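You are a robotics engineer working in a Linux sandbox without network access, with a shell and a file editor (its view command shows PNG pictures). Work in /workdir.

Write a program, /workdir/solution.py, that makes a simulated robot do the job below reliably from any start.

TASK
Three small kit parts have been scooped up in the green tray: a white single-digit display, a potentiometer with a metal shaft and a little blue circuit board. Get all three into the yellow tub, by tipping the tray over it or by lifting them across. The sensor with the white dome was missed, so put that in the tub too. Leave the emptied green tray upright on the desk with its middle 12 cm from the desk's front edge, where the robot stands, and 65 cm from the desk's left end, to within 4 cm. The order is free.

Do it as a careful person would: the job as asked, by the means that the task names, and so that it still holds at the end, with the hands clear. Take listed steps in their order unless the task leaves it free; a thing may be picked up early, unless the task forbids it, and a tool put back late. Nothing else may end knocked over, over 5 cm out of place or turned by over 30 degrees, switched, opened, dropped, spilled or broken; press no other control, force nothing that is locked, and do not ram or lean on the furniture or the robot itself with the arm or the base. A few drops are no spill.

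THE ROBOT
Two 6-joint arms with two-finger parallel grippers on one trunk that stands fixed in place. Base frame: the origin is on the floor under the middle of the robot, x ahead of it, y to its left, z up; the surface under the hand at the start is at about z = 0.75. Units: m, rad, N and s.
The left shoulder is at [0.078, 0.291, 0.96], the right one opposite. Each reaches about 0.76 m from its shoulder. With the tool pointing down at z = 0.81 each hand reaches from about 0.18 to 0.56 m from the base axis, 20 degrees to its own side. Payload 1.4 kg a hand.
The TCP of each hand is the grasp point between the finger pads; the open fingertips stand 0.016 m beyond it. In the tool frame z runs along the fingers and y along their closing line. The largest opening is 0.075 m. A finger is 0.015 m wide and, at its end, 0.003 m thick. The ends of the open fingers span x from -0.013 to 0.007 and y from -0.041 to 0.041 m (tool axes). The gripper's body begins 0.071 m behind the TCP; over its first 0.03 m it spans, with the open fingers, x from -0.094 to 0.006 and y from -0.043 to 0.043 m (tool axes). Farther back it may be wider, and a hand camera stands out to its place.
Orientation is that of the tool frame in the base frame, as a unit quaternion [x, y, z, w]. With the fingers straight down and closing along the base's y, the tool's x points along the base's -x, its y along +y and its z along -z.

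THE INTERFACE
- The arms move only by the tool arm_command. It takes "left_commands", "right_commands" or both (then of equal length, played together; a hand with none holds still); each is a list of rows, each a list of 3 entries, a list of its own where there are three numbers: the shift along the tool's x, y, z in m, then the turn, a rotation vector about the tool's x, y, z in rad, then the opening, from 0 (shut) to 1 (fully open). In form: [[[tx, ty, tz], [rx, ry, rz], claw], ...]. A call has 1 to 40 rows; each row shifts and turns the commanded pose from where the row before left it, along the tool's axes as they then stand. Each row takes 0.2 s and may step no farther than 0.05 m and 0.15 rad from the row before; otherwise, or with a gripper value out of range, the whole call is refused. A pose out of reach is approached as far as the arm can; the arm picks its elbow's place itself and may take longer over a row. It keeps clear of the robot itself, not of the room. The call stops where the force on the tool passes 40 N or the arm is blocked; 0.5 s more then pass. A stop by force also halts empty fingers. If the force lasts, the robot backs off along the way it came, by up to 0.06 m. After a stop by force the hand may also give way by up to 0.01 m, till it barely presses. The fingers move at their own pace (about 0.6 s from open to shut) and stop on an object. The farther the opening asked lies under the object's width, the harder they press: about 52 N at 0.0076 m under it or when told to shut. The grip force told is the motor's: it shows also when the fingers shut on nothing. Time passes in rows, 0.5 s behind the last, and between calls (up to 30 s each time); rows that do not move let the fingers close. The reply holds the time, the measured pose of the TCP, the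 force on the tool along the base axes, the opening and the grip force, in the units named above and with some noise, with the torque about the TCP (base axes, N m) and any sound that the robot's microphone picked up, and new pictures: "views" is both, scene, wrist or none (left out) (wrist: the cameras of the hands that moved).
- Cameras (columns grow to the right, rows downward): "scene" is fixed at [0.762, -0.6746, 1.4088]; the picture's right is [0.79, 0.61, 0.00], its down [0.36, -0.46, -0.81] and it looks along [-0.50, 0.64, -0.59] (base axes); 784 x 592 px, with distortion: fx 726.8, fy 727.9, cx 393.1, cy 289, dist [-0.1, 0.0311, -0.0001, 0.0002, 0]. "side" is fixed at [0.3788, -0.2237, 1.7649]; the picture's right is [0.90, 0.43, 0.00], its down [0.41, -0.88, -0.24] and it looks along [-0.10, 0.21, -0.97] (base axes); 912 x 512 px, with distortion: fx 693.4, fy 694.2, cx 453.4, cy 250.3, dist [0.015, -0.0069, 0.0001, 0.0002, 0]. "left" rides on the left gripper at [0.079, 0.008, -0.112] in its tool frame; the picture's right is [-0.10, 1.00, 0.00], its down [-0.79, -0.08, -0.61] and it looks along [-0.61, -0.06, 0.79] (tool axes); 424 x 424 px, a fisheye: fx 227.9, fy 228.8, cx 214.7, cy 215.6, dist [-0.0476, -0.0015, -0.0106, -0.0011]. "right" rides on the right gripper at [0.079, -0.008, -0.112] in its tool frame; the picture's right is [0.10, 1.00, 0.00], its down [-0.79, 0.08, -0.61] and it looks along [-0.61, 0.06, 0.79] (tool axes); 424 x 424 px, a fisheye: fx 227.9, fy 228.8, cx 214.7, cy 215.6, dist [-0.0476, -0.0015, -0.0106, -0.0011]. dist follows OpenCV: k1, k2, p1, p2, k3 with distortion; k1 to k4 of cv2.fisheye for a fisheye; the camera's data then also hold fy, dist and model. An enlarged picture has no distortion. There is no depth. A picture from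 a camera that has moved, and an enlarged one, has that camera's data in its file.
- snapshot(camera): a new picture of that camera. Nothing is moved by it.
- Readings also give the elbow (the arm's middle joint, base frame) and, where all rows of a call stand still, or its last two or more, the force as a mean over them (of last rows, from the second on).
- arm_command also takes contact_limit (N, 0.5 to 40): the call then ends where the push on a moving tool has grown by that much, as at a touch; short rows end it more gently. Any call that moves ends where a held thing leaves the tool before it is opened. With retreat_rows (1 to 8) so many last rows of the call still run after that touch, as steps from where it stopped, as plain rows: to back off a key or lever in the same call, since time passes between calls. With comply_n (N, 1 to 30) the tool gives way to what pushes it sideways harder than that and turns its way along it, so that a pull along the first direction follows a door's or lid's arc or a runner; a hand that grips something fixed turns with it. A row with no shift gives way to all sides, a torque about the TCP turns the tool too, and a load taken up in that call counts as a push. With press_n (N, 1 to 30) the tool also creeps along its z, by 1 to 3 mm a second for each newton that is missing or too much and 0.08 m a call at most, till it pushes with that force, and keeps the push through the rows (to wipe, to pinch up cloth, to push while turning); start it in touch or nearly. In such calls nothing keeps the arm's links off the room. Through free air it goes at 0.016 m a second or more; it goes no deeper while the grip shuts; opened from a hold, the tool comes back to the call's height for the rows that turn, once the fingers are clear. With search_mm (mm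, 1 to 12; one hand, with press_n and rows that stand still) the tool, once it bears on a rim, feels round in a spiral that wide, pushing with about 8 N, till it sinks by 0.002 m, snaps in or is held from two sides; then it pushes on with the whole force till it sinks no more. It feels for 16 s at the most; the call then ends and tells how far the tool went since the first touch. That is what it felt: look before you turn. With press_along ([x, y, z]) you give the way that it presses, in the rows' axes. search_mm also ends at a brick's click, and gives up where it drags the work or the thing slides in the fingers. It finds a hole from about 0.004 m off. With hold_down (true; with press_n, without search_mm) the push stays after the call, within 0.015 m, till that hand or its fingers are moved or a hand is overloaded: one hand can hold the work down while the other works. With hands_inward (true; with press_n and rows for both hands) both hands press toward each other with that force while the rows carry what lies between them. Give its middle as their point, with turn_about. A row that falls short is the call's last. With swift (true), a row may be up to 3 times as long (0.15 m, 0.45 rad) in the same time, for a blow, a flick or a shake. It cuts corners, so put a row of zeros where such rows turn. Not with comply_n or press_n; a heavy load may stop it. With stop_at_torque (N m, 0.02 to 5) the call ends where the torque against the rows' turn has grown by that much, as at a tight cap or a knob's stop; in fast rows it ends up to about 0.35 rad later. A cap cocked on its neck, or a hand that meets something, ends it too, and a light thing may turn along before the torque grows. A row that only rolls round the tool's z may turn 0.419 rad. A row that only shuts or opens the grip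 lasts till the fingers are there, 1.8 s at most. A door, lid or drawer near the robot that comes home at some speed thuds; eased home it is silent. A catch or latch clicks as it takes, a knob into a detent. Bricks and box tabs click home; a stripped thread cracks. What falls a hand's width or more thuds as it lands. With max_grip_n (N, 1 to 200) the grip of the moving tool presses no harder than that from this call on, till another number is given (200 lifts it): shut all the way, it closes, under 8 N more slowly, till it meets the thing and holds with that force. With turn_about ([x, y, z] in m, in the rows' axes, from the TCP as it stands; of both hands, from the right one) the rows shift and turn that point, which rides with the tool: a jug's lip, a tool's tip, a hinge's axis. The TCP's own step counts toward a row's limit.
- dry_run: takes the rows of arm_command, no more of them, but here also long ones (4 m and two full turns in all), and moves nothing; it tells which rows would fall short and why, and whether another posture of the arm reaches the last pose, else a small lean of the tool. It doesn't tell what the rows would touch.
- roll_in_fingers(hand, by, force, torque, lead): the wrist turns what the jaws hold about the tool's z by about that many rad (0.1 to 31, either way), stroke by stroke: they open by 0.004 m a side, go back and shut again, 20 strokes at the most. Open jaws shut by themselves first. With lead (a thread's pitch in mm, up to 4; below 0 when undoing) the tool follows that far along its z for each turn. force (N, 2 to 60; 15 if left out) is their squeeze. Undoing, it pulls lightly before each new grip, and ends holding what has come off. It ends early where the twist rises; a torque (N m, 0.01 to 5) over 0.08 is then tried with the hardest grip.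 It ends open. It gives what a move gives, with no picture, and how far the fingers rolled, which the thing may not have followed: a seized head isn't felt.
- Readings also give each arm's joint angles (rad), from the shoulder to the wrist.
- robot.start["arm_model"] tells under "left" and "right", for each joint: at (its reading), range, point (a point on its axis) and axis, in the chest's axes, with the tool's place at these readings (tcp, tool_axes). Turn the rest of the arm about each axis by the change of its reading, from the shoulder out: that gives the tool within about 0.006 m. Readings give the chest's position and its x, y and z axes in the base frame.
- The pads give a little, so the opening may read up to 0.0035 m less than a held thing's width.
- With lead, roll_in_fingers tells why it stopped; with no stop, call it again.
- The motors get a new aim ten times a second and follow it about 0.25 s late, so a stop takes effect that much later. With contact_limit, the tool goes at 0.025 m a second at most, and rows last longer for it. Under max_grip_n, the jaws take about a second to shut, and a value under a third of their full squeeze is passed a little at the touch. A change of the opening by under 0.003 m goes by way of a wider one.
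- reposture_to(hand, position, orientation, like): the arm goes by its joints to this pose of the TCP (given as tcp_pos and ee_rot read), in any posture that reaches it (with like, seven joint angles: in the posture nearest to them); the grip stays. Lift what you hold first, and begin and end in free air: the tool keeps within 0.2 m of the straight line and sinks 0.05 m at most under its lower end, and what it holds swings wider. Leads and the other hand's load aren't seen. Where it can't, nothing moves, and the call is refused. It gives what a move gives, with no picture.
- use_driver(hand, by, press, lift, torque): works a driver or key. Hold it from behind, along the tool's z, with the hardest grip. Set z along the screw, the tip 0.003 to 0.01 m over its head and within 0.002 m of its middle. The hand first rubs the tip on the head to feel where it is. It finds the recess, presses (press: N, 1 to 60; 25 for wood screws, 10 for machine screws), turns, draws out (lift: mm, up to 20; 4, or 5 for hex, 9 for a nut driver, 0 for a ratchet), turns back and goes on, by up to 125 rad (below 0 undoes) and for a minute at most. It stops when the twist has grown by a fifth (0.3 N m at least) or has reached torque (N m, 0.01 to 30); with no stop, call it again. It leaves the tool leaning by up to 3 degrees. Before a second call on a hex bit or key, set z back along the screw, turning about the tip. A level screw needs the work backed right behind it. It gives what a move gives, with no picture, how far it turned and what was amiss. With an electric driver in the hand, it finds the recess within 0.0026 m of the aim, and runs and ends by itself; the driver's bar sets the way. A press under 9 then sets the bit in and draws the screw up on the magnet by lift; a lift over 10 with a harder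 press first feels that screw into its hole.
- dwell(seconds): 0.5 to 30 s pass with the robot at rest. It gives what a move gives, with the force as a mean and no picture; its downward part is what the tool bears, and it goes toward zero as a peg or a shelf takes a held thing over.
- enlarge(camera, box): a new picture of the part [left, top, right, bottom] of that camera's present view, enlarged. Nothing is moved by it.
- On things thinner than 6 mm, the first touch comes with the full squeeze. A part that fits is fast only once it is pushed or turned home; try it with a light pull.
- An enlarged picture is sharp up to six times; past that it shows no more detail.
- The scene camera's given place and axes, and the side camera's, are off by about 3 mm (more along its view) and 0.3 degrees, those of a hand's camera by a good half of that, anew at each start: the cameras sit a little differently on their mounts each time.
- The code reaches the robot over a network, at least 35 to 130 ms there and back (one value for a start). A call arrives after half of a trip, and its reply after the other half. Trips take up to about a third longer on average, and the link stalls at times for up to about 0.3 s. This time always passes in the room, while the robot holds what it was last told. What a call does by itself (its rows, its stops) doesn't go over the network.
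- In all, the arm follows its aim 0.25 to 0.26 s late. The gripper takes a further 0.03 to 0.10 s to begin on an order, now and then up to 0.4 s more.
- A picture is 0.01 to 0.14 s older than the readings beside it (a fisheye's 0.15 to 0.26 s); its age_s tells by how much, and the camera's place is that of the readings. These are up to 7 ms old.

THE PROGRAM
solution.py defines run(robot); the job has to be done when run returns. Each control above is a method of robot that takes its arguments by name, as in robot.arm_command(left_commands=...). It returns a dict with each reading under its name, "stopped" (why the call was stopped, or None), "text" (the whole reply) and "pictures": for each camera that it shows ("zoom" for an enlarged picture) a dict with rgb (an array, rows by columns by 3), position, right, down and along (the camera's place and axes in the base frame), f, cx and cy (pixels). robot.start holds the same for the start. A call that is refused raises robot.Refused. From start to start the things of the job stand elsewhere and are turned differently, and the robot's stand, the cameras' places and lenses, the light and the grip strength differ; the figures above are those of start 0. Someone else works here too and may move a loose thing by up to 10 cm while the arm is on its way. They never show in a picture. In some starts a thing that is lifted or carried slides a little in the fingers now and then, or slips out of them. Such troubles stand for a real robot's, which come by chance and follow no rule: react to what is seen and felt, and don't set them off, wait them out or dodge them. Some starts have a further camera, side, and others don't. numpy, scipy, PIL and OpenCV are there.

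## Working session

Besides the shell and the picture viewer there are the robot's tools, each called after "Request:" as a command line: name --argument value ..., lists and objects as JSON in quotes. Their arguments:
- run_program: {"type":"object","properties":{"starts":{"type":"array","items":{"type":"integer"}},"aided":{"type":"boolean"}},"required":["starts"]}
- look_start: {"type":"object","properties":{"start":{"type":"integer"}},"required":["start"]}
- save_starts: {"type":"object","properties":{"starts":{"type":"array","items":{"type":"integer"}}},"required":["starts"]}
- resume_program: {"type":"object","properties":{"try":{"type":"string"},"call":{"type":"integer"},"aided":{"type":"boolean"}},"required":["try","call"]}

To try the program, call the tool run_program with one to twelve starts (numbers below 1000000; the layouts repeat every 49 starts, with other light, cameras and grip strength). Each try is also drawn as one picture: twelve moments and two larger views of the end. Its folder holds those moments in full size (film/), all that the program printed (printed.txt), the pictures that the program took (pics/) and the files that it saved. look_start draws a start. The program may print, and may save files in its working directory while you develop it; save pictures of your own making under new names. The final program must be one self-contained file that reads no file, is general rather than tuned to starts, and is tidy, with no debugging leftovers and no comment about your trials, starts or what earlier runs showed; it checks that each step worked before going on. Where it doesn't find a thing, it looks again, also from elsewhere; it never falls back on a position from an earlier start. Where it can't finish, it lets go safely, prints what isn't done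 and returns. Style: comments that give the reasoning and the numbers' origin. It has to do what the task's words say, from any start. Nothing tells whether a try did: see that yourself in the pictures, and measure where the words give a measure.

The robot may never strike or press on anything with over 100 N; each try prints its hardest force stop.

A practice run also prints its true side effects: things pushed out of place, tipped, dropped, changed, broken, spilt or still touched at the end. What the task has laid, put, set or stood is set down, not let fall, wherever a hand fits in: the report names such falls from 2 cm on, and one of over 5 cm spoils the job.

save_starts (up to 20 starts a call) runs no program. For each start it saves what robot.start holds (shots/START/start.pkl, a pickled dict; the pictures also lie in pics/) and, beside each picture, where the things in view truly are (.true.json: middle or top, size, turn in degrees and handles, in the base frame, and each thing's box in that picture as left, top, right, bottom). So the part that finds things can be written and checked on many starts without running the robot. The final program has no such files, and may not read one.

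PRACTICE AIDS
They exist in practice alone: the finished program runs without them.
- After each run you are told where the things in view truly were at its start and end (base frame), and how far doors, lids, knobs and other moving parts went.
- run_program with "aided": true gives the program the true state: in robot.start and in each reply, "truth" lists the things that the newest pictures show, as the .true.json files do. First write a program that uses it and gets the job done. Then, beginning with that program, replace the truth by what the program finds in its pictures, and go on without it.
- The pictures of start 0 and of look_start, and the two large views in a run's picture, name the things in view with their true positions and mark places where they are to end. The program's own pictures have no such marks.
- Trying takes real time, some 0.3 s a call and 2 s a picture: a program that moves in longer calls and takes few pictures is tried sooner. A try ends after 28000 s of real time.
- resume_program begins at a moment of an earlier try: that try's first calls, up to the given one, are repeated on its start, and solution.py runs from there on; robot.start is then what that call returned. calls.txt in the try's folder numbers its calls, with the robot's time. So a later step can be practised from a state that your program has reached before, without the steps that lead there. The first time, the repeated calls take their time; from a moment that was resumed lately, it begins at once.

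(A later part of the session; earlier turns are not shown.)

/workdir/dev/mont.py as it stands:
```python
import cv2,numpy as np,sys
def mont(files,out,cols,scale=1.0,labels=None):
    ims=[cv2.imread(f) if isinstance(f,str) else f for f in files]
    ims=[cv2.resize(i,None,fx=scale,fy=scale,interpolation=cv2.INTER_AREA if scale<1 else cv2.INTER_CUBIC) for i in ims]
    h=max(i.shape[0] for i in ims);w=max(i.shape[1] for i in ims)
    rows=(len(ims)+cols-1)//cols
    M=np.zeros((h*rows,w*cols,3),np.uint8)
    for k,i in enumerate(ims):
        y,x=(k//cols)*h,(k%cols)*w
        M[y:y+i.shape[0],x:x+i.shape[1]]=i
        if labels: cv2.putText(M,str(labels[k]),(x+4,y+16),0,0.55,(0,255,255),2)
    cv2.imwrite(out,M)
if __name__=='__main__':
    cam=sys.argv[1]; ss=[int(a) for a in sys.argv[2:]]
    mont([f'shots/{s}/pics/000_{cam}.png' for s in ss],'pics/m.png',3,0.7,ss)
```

```bash
cd /workdir; cat src/c_bins.py src/d_plan.py
```

```text
from a_geom import *


# ---------------------------------------------------------------- tray and tub

# Outer sizes. `ridge` weighs red, green and blue so that the lit top of the rim stands
# out both from the shaded walls and from the wood. `period` is the turn that looks alike.
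Kind = namedtuple('Kind', 'name length width height colour ridge period')
TRAY = Kind('green tray', 0.130, 0.090, 0.0245, 'green', (-0.7, 1.0, 0.0), np.pi)
TUB = Kind('yellow tub', 0.074, 0.074, 0.050, 'yellow', (0.5, 0.5, -1.0), np.pi / 2)
WALL = 0.002


class Bin:
    """The tray or the tub, standing upright on the desk."""

    def __init__(self, kind, place, yaw):
        self.kind, self.yaw = kind, yaw
        self.middle = np.array([place[0], place[1], DESK + kind.height])
        self.axes = rot(UP * yaw)
        self.half = np.array([kind.length, kind.width]) / 2

    def outside(self, points):
        """Level distance from the outer faces of the walls, negative within them."""
        beyond = abs((points - self.middle) @ self.axes[:, :2]) - self.half
        return np.linalg.norm(np.maximum(beyond, 0), axis=-1) + np.minimum(beyond.max(-1), 0)

    def distance(self, points):
        """Distance from the walls."""
        level = abs(self.outside(points) + WALL / 2) - WALL / 2
        return extruded(level, points[..., 2] - self.middle[2])

    def corners(self, drop=0.0):
        signs = np.array([(1, 1), (-1, 1), (-1, -1), (1, -1)])
        return self.middle + (signs * self.half) @ self.axes[:, :2].T - UP * drop

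    def rim(self):
        """Points along the rim's outer edge, short of the round corners, and their normals."""
        points, normals = [], []
        corners = self.corners()
        for first, second in zip(corners, np.roll(corners, -1, 0)):
            length = np.linalg.norm(second - first)
            along = (second - first) / length
            steps = np.arange(0.008, length - 0.0079, 0.003)
            points.append(first + steps[:, None] * along)
            normals.append(np.tile(np.cross(along, UP), (len(steps), 1)))
        return np.vstack(points), np.vstack(normals)

    def silhouette(self, view, chart):
        """The cells that the bin hides from the view in a plan at the height of its rim."""
        foot = self.corners(self.kind.height) - view.position
        foot = view.position + foot * (self.middle[2] - view.position[2]) / foot[:, 2:]
        cells = chart.index(np.vstack([self.corners(), foot]))[:, ::-1]
        mask = np.zeros(chart.xy.shape[:2], np.uint8)
        cv2.fillConvexPoly(mask, cv2.convexHull(np.int32(cells * 16)), 1, shift=4)
        return mask


def extruded(level, above):
    """Distance from an upright solid, given that from its outline and that over its top."""
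    return (np.hypot(np.maximum(level, 0), np.maximum(above, 0))
            + np.minimum(np.maximum(level, above), 0))


def find_bin(view, kind):
    """The place where a patch of the bin's colour has the bin's outline, or None."""
    top = DESK + kind.height
    if view.position[2] < top + 0.03:
        return None
    colour = getattr(view.colours, kind.colour).astype(np.float32)
    # Wood speaks against the bin; other colours may be contents, a label or a finger.
    votes = colour - 0.9 * view.colours.wood - 0.1 * (1 - colour)
    spread = cv2.blur(view.sample(colour, WORKSPACE.at(top)),
                      (int(kind.width / WORKSPACE.cell),) * 2)
    best_score, best = 0.4, None
    for share, place in WORKSPACE.peaks(spread, 0.05, 3):
        if share < 0.3:
            break
        chart = Chart(place, 0.14, 0.0015)
        plan, coloured = (view.sample(image, chart.at(top)) for image in (votes, colour))
        for yaw in np.arange(0, kind.period, np.radians(3)):
            shape = Bin(kind, place, yaw).silhouette(view, chart)
            ring = cv2.dilate(shape, chart.disc(0.012)) - shape
            scores = (cv2.filter2D(plan, -1, np.float32(shape), borderType=0)
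                      - cv2.filter2D(coloured, -1, np.float32(ring), borderType=0)) / shape.sum()
            if scores.max() > best_score:
                best_score = scores.max()
                best = Bin(kind, chart.xy[np.unravel_index(scores.argmax(), scores.shape)], yaw)
    if best: best.score = best_score
    return best


def fit_rim(view, guess, level):
    """Fit the rim to the picture's ridges. Gives the turn about its middle, the shift and
    the share of the rim that was found. `level` is for a camera whose tilt is known."""
    ridge = ndimage.gaussian_filter(view.rgb @ np.float32(guess.kind.ridge), 0.7)
    points, normals = guess.rim()
    arms = points - guess.middle
    leeway = np.array([0.01, 0.01, 0.1, 0.02, 0.02, 0.0005] if level
                      else [0.1, 0.1, 0.1, 0.02, 0.02, 0.02])

    def moved(motion, offsets):
        return guess.middle + motion[3:] + offsets @ rot(motion[:3]).T

    def refine(motion, reach):
        across = np.linspace(-reach, reach, 61)

        def step_at(depth):
            inner, outer = (view.sample(ridge, moved(motion, arms[:, None] + normals[:, None]
                                                     * (across[:, None] - depth + side)), np.nan)
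                            for side in (-0.0004, 0.0004))
            return inner - outer

        # The rim's top is a stripe that is brighter than what lies on either side of it.
        rise, fall = step_at(0.0), -step_at(WALL)
        strength = np.nan_to_num(np.minimum(rise, fall) + 0.3 * (rise + fall))
        peak = strength.argmax(1)
        found = (strength.max(1) > 2) & (peak > 0) & (peak < len(across) - 1)
        if found.sum() < 20:
            return motion, 0.0
        on_rim = arms[found] + normals[found] * across[peak[found], None]
        seen = view.project(moved(motion, on_rim))
        along = view.project(moved(motion, on_rim + 0.001 * np.cross(normals[found], UP))) - seen
        square = along[:, ::-1] * [1, -1] / (np.linalg.norm(along, axis=1, keepdims=True) + 1e-9)
        pixel = np.linalg.norm(guess.middle - view.position) / view.focal[0]

        def misfit(trial):
            off = dot(view.project(moved(trial, arms[found])) - seen, square) * pixel
            return np.r_[off, 0.0001 * trial / leeway]

        fit = least_squares(misfit, motion, loss='cauchy', f_scale=max(0.0001, reach / 15),
                            x_scale=leeway, max_nfev=6)
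        return fit.x, np.sum(abs(fit.fun[:-6]) < 0.00025) / len(points)

    tilts = [(0, 0)] if level else [(0, 0), (1, 0), (-1, 0), (0, 1), (0, -1)]
    best_motion, best_share = np.zeros(6), 0.0
    for tilt in tilts:
        motion = np.r_[0.08 * np.array(tilt), np.zeros(4)]
        for reach in (0.010, 0.006, 0.003, 0.0015, 0.001):
            motion, share = refine(motion, reach)
        if share > best_share:
            best_motion, best_share = motion, share
        if share > 0.8:
            break
    return best_motion[:3], best_motion[3:], best_share
from b_arm import *
from c_bins import *


# ---------------------------------------------------------------- keeping clear

def hand_shape():
    """Points on a hand in tool axes (shut), the finger each belongs to (1, -1 or 0 for
    none) and the room each should have. The outline is measured from pictures of it."""
    points = []
    stations = [-0.060, -0.050, -0.035, 0.0, 0.016]
    for z in np.r_[0.016:-0.025:-0.004, -0.030:-0.061:-0.0075]:
        slanted_edge = np.interp(z, stations, [-0.095, -0.090, -0.055, -0.022, -0.007])
        thickness = np.interp(z, stations, [0.025, 0.021, 0.017, 0.006, 0.003])
        for x in np.linspace(slanted_edge, 0.007, int((0.007 - slanted_edge) / 0.009) + 2):
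            points += [(x, finger * y, z, finger) for finger in (1, -1) for y in (0, thickness)]
    x, y, z = grid(np.linspace(-0.1, 0.012, 8), np.linspace(-0.045, 0.045, 6), [-0.062, -0.09])
    points += list(zip(x, y, z, 0 * x))
    # The camera, a cube of 20 mm on a rod, stands 8 mm to one side or the other.
    points += [(x, 0, -0.117, 0) for x in np.arange(0.02, 0.08, 0.01)]
    points += [(0.087 + 0.014 * np.cos(angle), y, -0.122 + 0.014 * np.sin(angle), 0)
               for angle in np.arange(8) * np.pi / 4 for y in (-0.017, 0, 0.017)]
    points = np.array(points)
    # A wrong angle counts for more the farther a point is from the fingertips.
    room = np.interp(np.linalg.norm(points[:, :3] - [0, 0, 0.016], axis=1),
                     [0.0, 0.06, 0.16], [0.005, 0.008, 0.010])
    return points[:, :3], points[:, 3], room


HAND, HAND_FINGER, HAND_ROOM = hand_shape()
TIP_CORNERS = np.array([(x, y, 0.016) for x in (-0.007, 0.007) for y in (-1, 1)])
PAD = np.array([-0.003, 0.0, 0.009])


def tips_below(axes, opening):
    """How far the lowest corner of the fingertips lies under the TCP."""
    up = axes[..., 2, :]
    return (0.007 * abs(up[..., 0]) + (opening / 2 + 0.003) * abs(up[..., 1])
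            - 0.016 * up[..., 2])


class Heap:
    """Things known by the cells that they cover and a height that they stay under."""

    def __init__(self, chart, covered, top):
        self.chart, self.top = chart, top
        covered = covered.astype(np.uint8)
        self.level = np.clip(chart.cell * (cv2.distanceTransform(1 - covered, cv2.DIST_L2, 5)
                                           - cv2.distanceTransform(covered, cv2.DIST_L2, 5)), -1, 1)

    def distance(self, points):
        return extruded(self.chart.read(self.level, points, 1.0), points[..., 2] - self.top)


def robot_distance(points):
    """Distance from the beam across the robot's front and from the arms' feet on it."""
    beyond = abs(points - [0.05, 0.0, 0.83]) - [0.12, 0.425, 0.03]
    beam = np.linalg.norm(np.maximum(beyond, 0), axis=-1) + np.minimum(beyond.max(-1), 0)
    level = np.hypot(points[..., 0] - 0.06, abs(points[..., 1]) - 0.3) - 0.055
    return np.minimum(beam, extruded(level, points[..., 2] - 1.0))


def crowding(obstacles, places, axes, openings, load=None):
    """For each pose, how much room (m) the hand and its load lack."""
    shape = np.tile(HAND, (len(places), 1, 1))
    shape[..., 1] += np.multiply.outer(np.broadcast_to(openings, len(places)) / 2, HAND_FINGER)
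    room = HAND_ROOM
    if load is not None:
        shape = np.concatenate([shape, np.tile(load, (len(places), 1, 1))], 1)
        room = np.r_[room, np.full(len(load), 0.006)]
    points = places[:, None] + shape @ np.swapaxes(axes, 1, 2)
    gap = np.minimum(robot_distance(points) - 0.01, points[..., 2] - DESK + 0.003)
    low = points[..., 2] < DESK + TUB.height + 0.015
    for obstacle in obstacles:
        gap[low] = np.minimum(gap[low], obstacle.distance(points[low]))
    lack = np.maximum(room - gap, 0)
    # The sum tells a wall that cuts through the hand from one that only grazes it.
    return lack.max(1) + 0.03 * lack.sum(1)


def cheapest(costs, usable, extra):
    """The usable candidate with the least sum of its cost and a dearer `extra` cost,
    as (index, sum). Candidates that cannot win any more are not worked out."""
    order = np.flatnonzero(usable)[np.argsort(costs[usable])]
    best, least = None, np.inf
    for first in range(0, min(len(order), 3000), 150):
        batch = order[first:first + 150]
        if costs[batch[0]] >= least:
            break
        totals = costs[batch] + extra(batch)
        if totals.min() < least:
            best, least = batch[totals.argmin()], totals.min()
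    return best, least


def travel(arm, obstacles, place, axes, load=None, speed=0.18, lifts=(0, 0.03, 0.06, 0.1, 0.16)):
    """Go to a pose by the lowest way that has room."""
    start = arm.poses(arm.joints)
    best, least = None, np.inf
    for lift in lifts:
        height = min(start[0][2], place[2]) + lift
        stops = [arm.joints]
        stops += [arm.solve(np.r_[at[:2], height], turned)[0]
                  for at, turned in (start, (place, axes)) if at[2] < height]
        stops.append(arm.solve(place, axes)[0])
        path = np.vstack([arm.way(first, last) for first, last in zip(stops, stops[1:])])
        lack = crowding(obstacles, *arm.poses(path), max(arm.width, arm.opening), load)
        excess = lack.max() - max(lack[0], lack[-1])
        if excess < least:
            best, least = path, excess
        if excess < 0.0005:
            break
    if least > 0.012:
        raise Trouble(f'the {arm.side} hand has no clear way')
    arm.follow(best, speed)


# ---------------------------------------------------------------- choosing poses

# Costs have no unit: 1 is a slight drawback, such as a millimetre of missing room.
Plan = namedtuple('Plan', 'cost place axes opening')
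NO_PLAN = Plan(np.inf, None, None, None)
HOVER = 0.04


def degrees(first, last, step):
    return np.radians(np.arange(first, last + 0.01, step))


def plan_look(arm, obstacles, point, turn=0.0, distance=0.09):
    """A pose from which the camera looks steeply down on a point, past the fingers."""
    yaw, tilt, aside, ahead = grid(turn + degrees(-30, 30, 10), degrees(0, 72, 3),
                                   [0.04, 0.02, 0.0, -0.02], distance + np.array([0, 0.03, 0.07]))
    axes = tool_axes(arm.bearing(point) + yaw, tilt)
    target = np.stack([aside, 0 * aside, ahead], -1)
    places = point - dot(axes, target[:, None])
    sight = dot(axes, (target - arm.eye.position)[:, None])
    slant = np.arccos(-sight[:, 2] / np.linalg.norm(sight, axis=1))
    costs = 10 * slant + 8 * abs(yaw - turn) + 50 * (0.04 - aside) + 20 * (ahead - distance)
    usable = arm.solve(places, axes)[1] & (places[:, 2] > DESK + 0.075)
    best, cost = cheapest(costs, usable, lambda k: 1000 * crowding(
        obstacles, places[k] - 0.015 * UP, axes[k], arm.FULL_OPENING))
    return NO_PLAN if best is None else Plan(cost, places[best], axes[best], arm.FULL_OPENING)


def plan_grasp(arm, obstacles, body, floor, shun=()):
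    """A pinch across a small thing, given as a cloud of points, that lies on `floor`."""
    middle = body.mean(0)
    yaw, tilt, roll, short = grid(degrees(-105, 105, 7.5), degrees(0, 63, 3),
                                  degrees(-50, 50, 10), [0.0, 0.006])
    axes = tool_axes(arm.bearing(middle) + yaw, tilt, roll)
    closing = axes[..., 1]
    across = closing * [1, 1, 0] / np.linalg.norm(closing[:, :2], axis=1, keepdims=True)
    sample = body[::len(body) // 150 + 1] - middle
    low, high = np.percentile(sample @ across.T, [1, 99], axis=0)
    width = high - low + 0.002
    # 7 mm a side covers the errors of sight and of aim.
    openings = np.minimum(width + 0.014, arm.FULL_OPENING)
    forward = np.cross(across, UP)
    places = middle + across * (low + high)[:, None] / 2 - forward * short[:, None] - axes @ PAD
    places[:, 2] = floor + 0.003 + tips_below(axes, width + 0.002)
    slope = np.degrees(abs(np.arcsin(closing[:, 2])))
    # The narrowest way across meets flat sides; a level closing line lifts squarely; and
    # at 15 degrees of lean the wedge of the fingers stands nearly upright.
    costs = (400 * (width - width.min()) + 0.1 * slope + 0.004 * slope ** 2 + 400 * short
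             + 3 * abs(tilt - np.radians(15)) + 0.7 * abs(yaw) + abs(roll))
    for failed in shun:
        costs += 4 * (abs(closing @ failed) > np.cos(np.radians(20)))
    usable = arm.solve(places, axes)[1] & arm.solve(places + HOVER * UP, axes)[1]
    best, cost = cheapest(costs, usable, lambda k: 1000 * crowding(
        obstacles, places[k], axes[k], openings[k]))
    return NO_PLAN if best is None else Plan(cost, places[best], axes[best], openings[best])


def plan_release(arm, obstacles, tub, load, opening, gap, taken=()):
    """A pose that holds the load (points in tool axes) `gap` over the tub's floor."""
    yaw, tilt, along, across = grid(degrees(-90, 90, 7.5), degrees(-15, 50, 5),
                                    np.linspace(-0.015, 0.015, 7), [-0.005, 0.0, 0.005])
    yaw = yaw + arm.bearing(tub.middle)
    axes = tool_axes(yaw, tilt)
    spots = tub.middle + heading(yaw) * along[:, None] + axes[..., 1] * across[:, None]
    places = spots - axes @ load.mean(0)
    below = np.maximum(-(axes[:, 2] @ load.T).min(1), tips_below(axes, opening))
    places[:, 2] = DESK + WALL + gap + below
    costs = 3 * abs(tilt - np.radians(15)) + 0.7 * abs(yaw - arm.bearing(tub.middle))
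    for spot in taken:
        costs += 100 * np.maximum(0.025 - np.linalg.norm(spots - spot, axis=1), 0)
    usable = arm.solve(places, axes)[1] & arm.solve(places + (0.065 - gap) * UP, axes)[1]
    # The fingers are made wider than they are, to centre them between the walls.
    best, cost = cheapest(costs, usable, lambda k: 1000 * crowding(
        obstacles, places[k], axes[k], opening + 0.004, load))
    return NO_PLAN if best is None else Plan(cost, places[best], axes[best], opening)


def plan_shift(arm, obstacles, contents, tray, goal):
    """Where to pinch a wall of the tray and where to set it down, as two plans."""
    opening = 0.020
    wall, slide, flip, tilt, turn, goal_x, goal_y = grid(
        np.arange(4), [-0.025, 0.0, 0.025], [0, np.pi], degrees(0, 54, 3), degrees(-30, 30, 15),
        [-0.012, 0.0, 0.012], [-0.012, 0.0, 0.012])
    normal = tray.yaw + wall * np.pi / 2
    yaw = normal + np.pi / 2 + flip
    grips = (heading(normal) * (tray.half[wall % 2] - WALL / 2)[:, None]
             + heading(normal + np.pi / 2) * slide[:, None])
    axes, end_axes = tool_axes(yaw, tilt), tool_axes(yaw + turn, tilt)
    places = tray.middle + grips - axes @ PAD
    # The tips go 15 mm down the 22 mm of the wall's inside.
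    places[:, 2] = tray.middle[2] - 0.015 + tips_below(axes, opening)
    goals = np.stack([goal[0] + goal_x, goal[1] + goal_y, 0 * turn + tray.middle[2]], -1)
    ends = goals + dot(rot(turn[:, None] * UP), (places - tray.middle)[:, None])
    costs = (3 * abs(tilt - np.radians(15)) + 4 * abs(turn) + 60 * abs(slide) + (wall % 2 == 0)
             + 150 * np.hypot(goal_x, goal_y) + 0.7 * abs(wrap(yaw - arm.bearing(tray.middle))))
    usable = np.all([arm.solve(at + lift * UP, turned)[1] for lift in (0, HOVER)
                     for at, turned in ((places, axes), (ends, end_axes))], 0)
    rim = tray.rim()[0] - tray.middle

    def lack(k):
        outline = goals[k, None] + rim @ np.swapaxes(rot(turn[k, None] * UP), 1, 2) - 0.015 * UP
        gap = np.min([obstacle.distance(outline).min(1) for obstacle in obstacles], 0)
        return (1000 * crowding(obstacles + contents, places[k], axes[k], opening)
                + 1000 * crowding(obstacles, ends[k], end_axes[k], opening)
                + 300 * np.maximum(0.02 - gap, 0))

    best, cost = cheapest(costs, usable, lack)
    if best is None:
        return NO_PLAN, NO_PLAN
    return (Plan(cost, places[best], axes[best], opening),
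            Plan(cost, ends[best], end_axes[best], opening))
```

```bash
cd /workdir; cat src/f_job.py; cat dev/spy.py dev/oracle.py dev/data.py
```

```text
from d_plan import *


# ---------------------------------------------------------------- the job

class Job:
    def __init__(self, robot):
        self.robot = robot
        self.arms = [Arm(robot, 'left'), Arm(robot, 'right')]
        self.fixed = {name: View(picture) for name, picture in robot.start['pictures'].items()
                      if name not in ('left', 'right')}
        self.bins = {}
        self.clutter = []
        self.working = None
        self.spots = []

    @property
    def obstacles(self):
        return [*self.clutter, *self.bins.values()]

    def park(self, arm):
        """Beside its own shoulder a hand is clear of the other arm and of the cameras."""
        bearing = arm.outward * np.radians(50)
        place = arm.chain.base * [1, 1, 0] + 0.25 * heading(bearing) + 0.96 * UP
        if np.linalg.norm(arm.pose[0] - place) > 0.03:
            travel(arm, self.obstacles, place, tool_axes(bearing, np.radians(20)))

    def use(self, arm):
        for other in self.arms:
            if other is not arm:
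                self.park(other)
        if not arm.sightings:
            for kind in (TUB, TRAY):
                self.inspect(arm, kind)

    def survey(self):
        for kind in (TRAY, TUB):
            for view in self.fixed.values():
                found = find_bin(view, kind)
                if found:
                    self.bins[kind] = found

    def inspect(self, arm, kind, turn=0.0):
        """Look closely at a bin, learning both its place and the arm's error. Gives the
        picture, with its camera set exactly to the bin."""
        for _ in range(3):
            known = self.bins[kind]
            plan = plan_look(arm, self.obstacles, known.middle, turn)
            if plan.place is None:
                break
            arm.opening = plan.opening
            travel(arm, self.obstacles, plan.place, plan.axes)
            view = arm.look(known.middle, kind.length / 2 + 0.04)
            guess = find_bin(view, kind)
            turned, shift, share = fit_rim(view, guess, level=False) if guess else (0, 0, 0)
            if share < 0.5:
                self.search(arm, kind)
                continue
            middle, axes = guess.middle + shift, rot(turned) @ guess.axes
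            yaw = np.arctan2(axes[1, 0], axes[0, 0])
            twist = wrap(known.yaw - yaw, kind.period)
            slack = 1.0 if arm.sightings else 3.0
            unmoved = (np.linalg.norm(middle - known.middle) < 0.014 * slack
                       and abs(twist) < np.radians(4) * slack)
            true = Bin(kind, known.middle, yaw + twist) if unmoved else Bin(kind, middle, yaw)
            place, tool = arm.pose
            righting = true.axes @ axes.T
            doubt = np.array([0.008, 0.008, 0.02, 0.004, 0.004, 0.001])
            if not unmoved:
                doubt[2:5] = 1.0
            arm.learn(righting, true.middle + righting @ (place - middle) - place, doubt)
            change = arm.pose[1] @ tool.T
            long_side = change @ axes[:, 0]
            found = Bin(kind, arm.pose[0] + change @ (middle - place),
                        np.arctan2(long_side[1], long_side[0]))
            view.move(found.axes @ axes.T, found.middle - middle, middle)
            self.bins[kind] = found
            return view
        raise Trouble(f'the {kind.name} was not seen from close by')

    def search(self, arm, kind):
        """Find a bin that is not where it was."""
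        found = find_bin(arm.look(), kind)
        if found:
            self.bins[kind] = found
        else:
            self.park(arm)
            self.fixed = {name: take_picture(self.robot, name) for name in self.fixed}
            self.survey()

    def glance(self, arm, kind):
        """Check a bin's place from where the hand is; tells how far it was off."""
        known = self.bins[kind]
        view = arm.look(known.middle, kind.length / 2 + 0.03)
        for guess in (known, None):
            guess = guess or find_bin(view, kind)
            turned, shift, share = fit_rim(view, guess, level=True) if guess else (0, 0, 0)
            if share > 0.35:
                self.bins[kind] = Bin(kind, guess.middle + shift, guess.yaw + turned[2])
                break
        else:
            self.search(arm, kind)
        found = self.bins[kind]
        return (np.linalg.norm(found.middle - known.middle)
                + kind.length / 2 * abs(wrap(found.yaw - known.yaw, kind.period)))

    def hover(self, arm, plan, obstacles):
        arm.opening = plan.opening
        travel(arm, obstacles, plan.place + HOVER * UP, plan.axes)

    def lower(self, arm, plan, above=0.018):
        """Come down in two stages, so that the hand is in line before it is among things."""
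        arm.glide(plan.place + above * UP, plan.axes)
        arm.settle(plan.place + above * UP, plan.axes, within=0.002, tries=3)
        arm.glide(plan.place, plan.axes, speed=0.03)

    def shift_tray(self):
        def plans(arm):
            return plan_shift(arm, [*self.clutter, self.bins[TUB]], self.contents(),
                              self.bins[TRAY], self.goal)

        arm = min(self.arms, key=lambda arm: plans(arm)[0].cost + 5 * self.far(arm, self.goal))
        self.use(arm)
        self.inspect(arm, TRAY)
        pinch, end = plans(arm)
        if pinch.place is None:
            raise Trouble('the tray is out of reach')
        self.hover(arm, pinch, self.obstacles)
        if self.glance(arm, TRAY) > 0.005:
            return
        tray = self.bins[TRAY]
        self.lower(arm, pinch)
        arm.settle(pinch.place, pinch.axes, within=0.002, tries=2)
        arm.fingers(0.0, max_grip_n=35)
        rim = tray.rim()[0][::3]
        load = (np.vstack([rim, rim - 0.022 * UP]) - pinch.place) @ pinch.axes
        arm.glide(pinch.place + 0.008 * UP, pinch.axes, speed=0.03)
        travel(arm, [*self.clutter, self.bins[TUB]], end.place + 0.008 * UP, end.axes, load, speed=0.07)
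        arm.glide(end.place, end.axes, speed=0.03)
        arm.settle(end.place, end.axes, within=0.003, tries=2)
        turn = end.axes @ pinch.axes.T
        self.bins[TRAY] = Bin(TRAY, end.place + turn @ (tray.middle - pinch.place),
                              tray.yaw + rotvec(turn)[2])
        arm.fingers(pinch.opening)
        arm.glide(end.place + HOVER * UP, end.axes)

    @staticmethod
    def far(arm, point):
        return np.linalg.norm((point - arm.chain.base)[:2])

    def pick(self, arm, plan, body):
        """Pinch and lift; gives the thing's points in tool axes."""
        self.lower(arm, plan)
        arm.settle(plan.place, plan.axes, tries=2)
        width = arm.fingers(0.0, max_grip_n=20)
        place, axes = arm.pose
        if width < 0.003:
            arm.fingers(plan.opening)
        arm.glide(plan.place + HOVER * UP, plan.axes)
        if width < 0.003 or arm.width < 0.003:
            raise Trouble('the fingers caught nothing')
        load = (body[::len(body) // 60 + 1] - place) @ axes
        load[:, 1] -= load[:, 1].mean()
        return load

    def deliver(self, arm, load):
        opening = arm.width + 0.009
        gap = 0.014 if self.spots else 0.007

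        def release():
            plan = plan_release(arm, self.obstacles, self.bins[TUB], load, opening, gap, self.spots)
            if plan.place is None:
                raise Trouble('the tub is out of reach')
            return plan

        plan = release()
        for _ in range(4):
            travel(arm, self.obstacles, plan.place + (0.062 - gap) * UP, plan.axes, load, speed=0.12)
            off = self.glance(arm, TUB)
            if off > 0.0015:
                plan = release()
            if off < 0.008:
                break
        else:
            raise Trouble('the tub does not stay in one place')
        travel(arm, self.obstacles, plan.place + (0.058 - gap) * UP, plan.axes, load, speed=0.08)
        self.lower(arm, plan, 0.052 - gap)
        if arm.width < 0.003:
            raise Trouble('the thing has slipped out')
        arm.fingers(opening)
        self.spots.append((plan.place + plan.axes @ load.mean(0)) * [1, 1, 0] + self.bins[TUB].middle * UP)
        arm.glide(plan.place + 0.06 * UP, plan.axes)
"""Development harness: records truth, pictures and moves; not part of the final program."""
import sys; sys.path.insert(0,'/workdir/src'); sys.path.insert(0,'/workdir/dev')
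import pickle,time,traceback,warnings,numpy as np,cv2
warnings.simplefilter('ignore'); np.set_printoptions(suppress=True,linewidth=200,precision=4)
OUT=open('notes.txt','w'); LOG=[]
KEY=('parts tray','spent cell tub','motion sensor','single-digit display','potentiometer','motor driver board')
class Spy:
    def __init__(s,robot,side=True):
        s.robot=robot; s.start=dict(robot.start); s.T={}; s.t=0; s.n=0; s.Refused=robot.Refused; s.upd(robot.start)
        if not side: s.start['pictures']={k:v for k,v in s.start['pictures'].items() if k!='side'}
    def upd(s,r):
        s.t=r.get('time',s.t)
        for t in r.get('truth',[]):
            n=t['name']; c=np.array(t.get('centre',t.get('top')))
            if n in KEY and n in s.T and np.linalg.norm((c-s.T[n]['c'])[:2])>.003: s.note('   MOVED',n,s.T[n]['c'],'->',c,t.get('yaw'),t.get('tilt'))
            s.T[n]=dict(t,c=c)
    def note(s,*a): print('%5.1f #%d'%(s.t,s.n),*a,file=OUT,flush=True)
    def __getattr__(s,name):
        f=getattr(s.robot,name)
        def call(**kw):
            r=f(**kw); s.n+=1; s.upd(r)
            if name=='arm_command':
                ex=[l for l in r['text'].split('\n') if not l.startswith(('left_','right_','chest','time','left joints','right joints'))]
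                if ex or r['stopped']: s.note('   TEXT',r['stopped'],ex)
                for side in('left','right'):
                    if side+'_commands' in kw and np.linalg.norm(r[side+'_contact_force'])>18: s.note('   FORCE',r[side+'_contact_force'],r[side+'_tcp_pos'])
            return r
        return call
def keep(spy,tag,v,**kw):
    d={k:np.copy(x) if isinstance(x,np.ndarray) else x for k,x in v.__dict__.items() if k not in('rgb','colours')}
    LOG.append(dict(tag=tag,n=spy.n,png=cv2.imencode('.png',v.rgb)[1],view=d,T={k:spy.T[k] for k in KEY+('desk',) if k in spy.T},**kw))
def dump(): pickle.dump(LOG,open('log.pkl','wb'))
def trace(spy,obj,name,before=None,after=None):
    f=getattr(obj,name)
    def g(*a,**k):
        if before: before(*a,**k)
        r=f(*a,**k)
        if after: after(r,*a,**k)
        return r
    setattr(obj,name,g)
from spy import *
import f_job,d_plan
from f_job import *
from t13 import box,clutter,eul
from data import deskf
PARTS=KEY[3:]
def body(t):
    L,W,H=t['size']; z0,z1=t.get('foot_top_z',[t['c'][2]-H/2,t['c'][2]+H/2])
    return box(t['c'],np.radians(t['yaw']),L,W,z1-z0,z0)
def run(robot):
    S=Spy(robot)
    try: go(S)
    except Exception: S.note(traceback.format_exc()); print('CRASH')
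    dump()
def go(S):
    J=Job(S); T=S.T
    tb=lambda k,n:Bin(k,T[n]['c'],np.radians(T[n]['yaw']))
    def survey(): J.bins={TRAY:tb(TRAY,KEY[0]),TUB:tb(TUB,KEY[1])}
    J.survey=survey; survey(); J.clutter=clutter(T); J.goal=deskf(T)(.28,.1)
    J.contents=lambda:[]
    def err(k):
        t=tb(k,KEY[0] if k is TRAY else KEY[1]); b=J.bins[k]; return ((b.middle-t.middle)[:2]*1000).round(1),np.degrees(wrap(b.yaw-t.yaw,k.period)).round(1)
    def insp(r,arm,k,*a): S.note('inspect',arm.side,k.name,*err(k),np.degrees(arm.error[:6]).round(1),(arm.error[6:]*1000).round(0)); keep(S,'inspect '+k.name,r,bin=(J.bins[k].middle,J.bins[k].yaw))
    trace(S,J,'inspect',after=insp)
    trace(S,J,'glance',after=lambda r,arm,k:S.note('glance',k.name,round(r*1000,1),*err(k)))
    trace(S,J,'search',before=lambda arm,k:S.note('SEARCH',k.name))
    trace(S,J,'lower',after=lambda r,arm,p,*a:S.note('lower',arm.side,eul(p,arm),'err',((arm.pose[0]-p.place)*1000).round(1)))
    for a in J.arms:
        trace(S,a,'settle',before=lambda p,R,a=a,**k:setattr(a,'e0',(np.linalg.norm(a.pose[0]-p),S.n)),after=lambda r,p,R,a=a,**k:S.note('  settle %.1f -> %.1f in %d'%(a.e0[0]*1000,r*1000,S.n-a.e0[1])))
        trace(S,a,'fingers',after=lambda r,o,**k:S.note('  fingers',round(o,4),r))
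    def wide(tag):
        for c in J.fixed: keep(S,tag+' '+c,take_picture(S,c))
    def zooms(tag,p,r):
        for c,v in J.fixed.items():
            b=v.box_around(p,r)
            if b: keep(S,tag+' '+c,take_picture(S,c,b))
    for a in J.arms: J.park(a)
    wide('parked')
    intub=lambda n:J.bins[TUB].outside(T[n]['c'])<0
    def refresh():
        for n in KEY[2:]:
            if not intub(n): zooms('lost',T[n]['c'],.12)
    looked=False
    for step in range(12):
        try:
            if np.linalg.norm((J.bins[TRAY].middle-J.goal)[:2])>.025:
                S.note('== tray'); J.shift_tray()
                if not looked:
                    looked=True; a=J.arms[0]; J.use(a); e=heading(np.radians(T['desk']['yaw']+180)); 
                    yaw=np.arctan2(e[1],e[0])-.25; b=min(yaw,np.radians(60)); travel(a,J.obstacles,a.chain.base*[1,1,0]+heading(b)*.42+UP*1.12,tool_axes(yaw,np.radians(42))); keep(S,'lookout',a.look())
                continue
            todo=[n for n in PARTS+(KEY[2],) if not intub(n) and n not in getattr(J,'done',[])]
            if not todo: break
            n=todo[0]; S.note('==',n); b=body(T[n]); floor=b[:,2].min()
            others=lambda:[Heap(WORKSPACE,Bin(Kind('',*T[m]['size'][:2],0,0,0,0),T[m]['c'],np.radians(T[m]['yaw'])).outside(WORKSPACE.at(0))<0,.768) for m in todo[1:]]
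            load0=box([0,0],0,.02,.02,.013,.002)
            arm=min(J.arms,key=lambda a:plan_grasp(a,J.obstacles,b,floor).cost+plan_release(a,J.obstacles,J.bins[TUB],load0,.03,.014).cost+8*J.far(a,J.bins[TUB].middle))
            J.use(arm)
            if J.bins[TRAY].outside(T[n]['c'])<0:
                if n==PARTS[0]:
                    J.inspect(arm,TRAY,np.radians(40)); J.inspect(arm,TRAY,np.radians(-40)); J.park(arm); zooms('tray',J.bins[TRAY].middle,.085)
                J.inspect(arm,TRAY)
            else:
                zooms('thing',T[n]['c'],.06)
                for turn in(np.radians(25),0):
                    p=plan_look(arm,J.obstacles,T[n]['c'],turn); arm.opening=.075; travel(arm,J.obstacles,p.place,p.axes); keep(S,'wide '+n,arm.look()); keep(S,'look '+n,arm.look(T[n]['c'],.05))
            b=body(T[n]); plan=plan_grasp(arm,J.obstacles+others(),b,b[:,2].min())
            J.hover(arm,plan,J.obstacles); keep(S,'hover '+n,arm.look(b.mean(0),.04))
            if np.linalg.norm(body(T[n]).mean(0)-b.mean(0))>.003: continue
            load=J.pick(arm,plan,b); J.deliver(arm,load); J.done=getattr(J,'done',[])+[n]
        except Trouble as e:
            S.note('TROUBLE',e); print('TROUBLE',e)
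            for a in J.arms:
                if a.pose[0][2]<.83: a.glide(a.pose[0]+.04*UP,a.pose[1])
                J.park(a)
            wide('trouble'); refresh(); survey()
    keep(S,'tub end',J.inspect(arm,TUB))
    for a in J.arms: J.park(a)
    wide('end'); print('in tub',[int(intub(n)) for n in KEY[2:]],'tray',((T[KEY[0]]['c']-J.goal)[:2]*1000).round())
import sys,json,pickle,glob; sys.path.insert(0,'/workdir/src'); sys.path.insert(0,'/workdir/dev')
import numpy as np,cv2
from mont import mont
np.set_printoptions(suppress=True,linewidth=200,precision=4)
def start(s): return pickle.load(open(f'/workdir/shots/{s}/start.pkl','rb'))
def truth(s):
    T={}
    for f in glob.glob(f'/workdir/shots/{s}/pics/*.true.json'):
        d=json.load(open(f))
        for t in (d if isinstance(d,list) else d.get('things',d.get('truth'))): T.setdefault(t['name'],dict(t,c=np.array(t.get('centre',t.get('top')))))
    return T
def deskf(T):
    d=T['desk']; a=np.radians(d['yaw']+90); R=np.array([[np.cos(a),-np.sin(a),0],[np.sin(a),np.cos(a),0],[0,0,1]])
    return lambda x,y,z=.75: np.stack(np.broadcast_arrays(np.asarray(x)-.65,np.asarray(y)+.2,z),-1)@R.T+[d['c'][0],d['c'][1],0]
def logs(pattern,tag=''):
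    from a_geom import View
    for f in sorted(glob.glob(f'/workdir/runs/{pattern}/log.pkl')):
        for e in pickle.load(open(f,'rb')):
            if e['tag'].startswith(tag):
                v=View.__new__(View); v.__dict__.update(e['view']); v.rgb=cv2.imdecode(e['png'],1); e['v']=v; e['run']=f.split('/')[-2]; yield e
```

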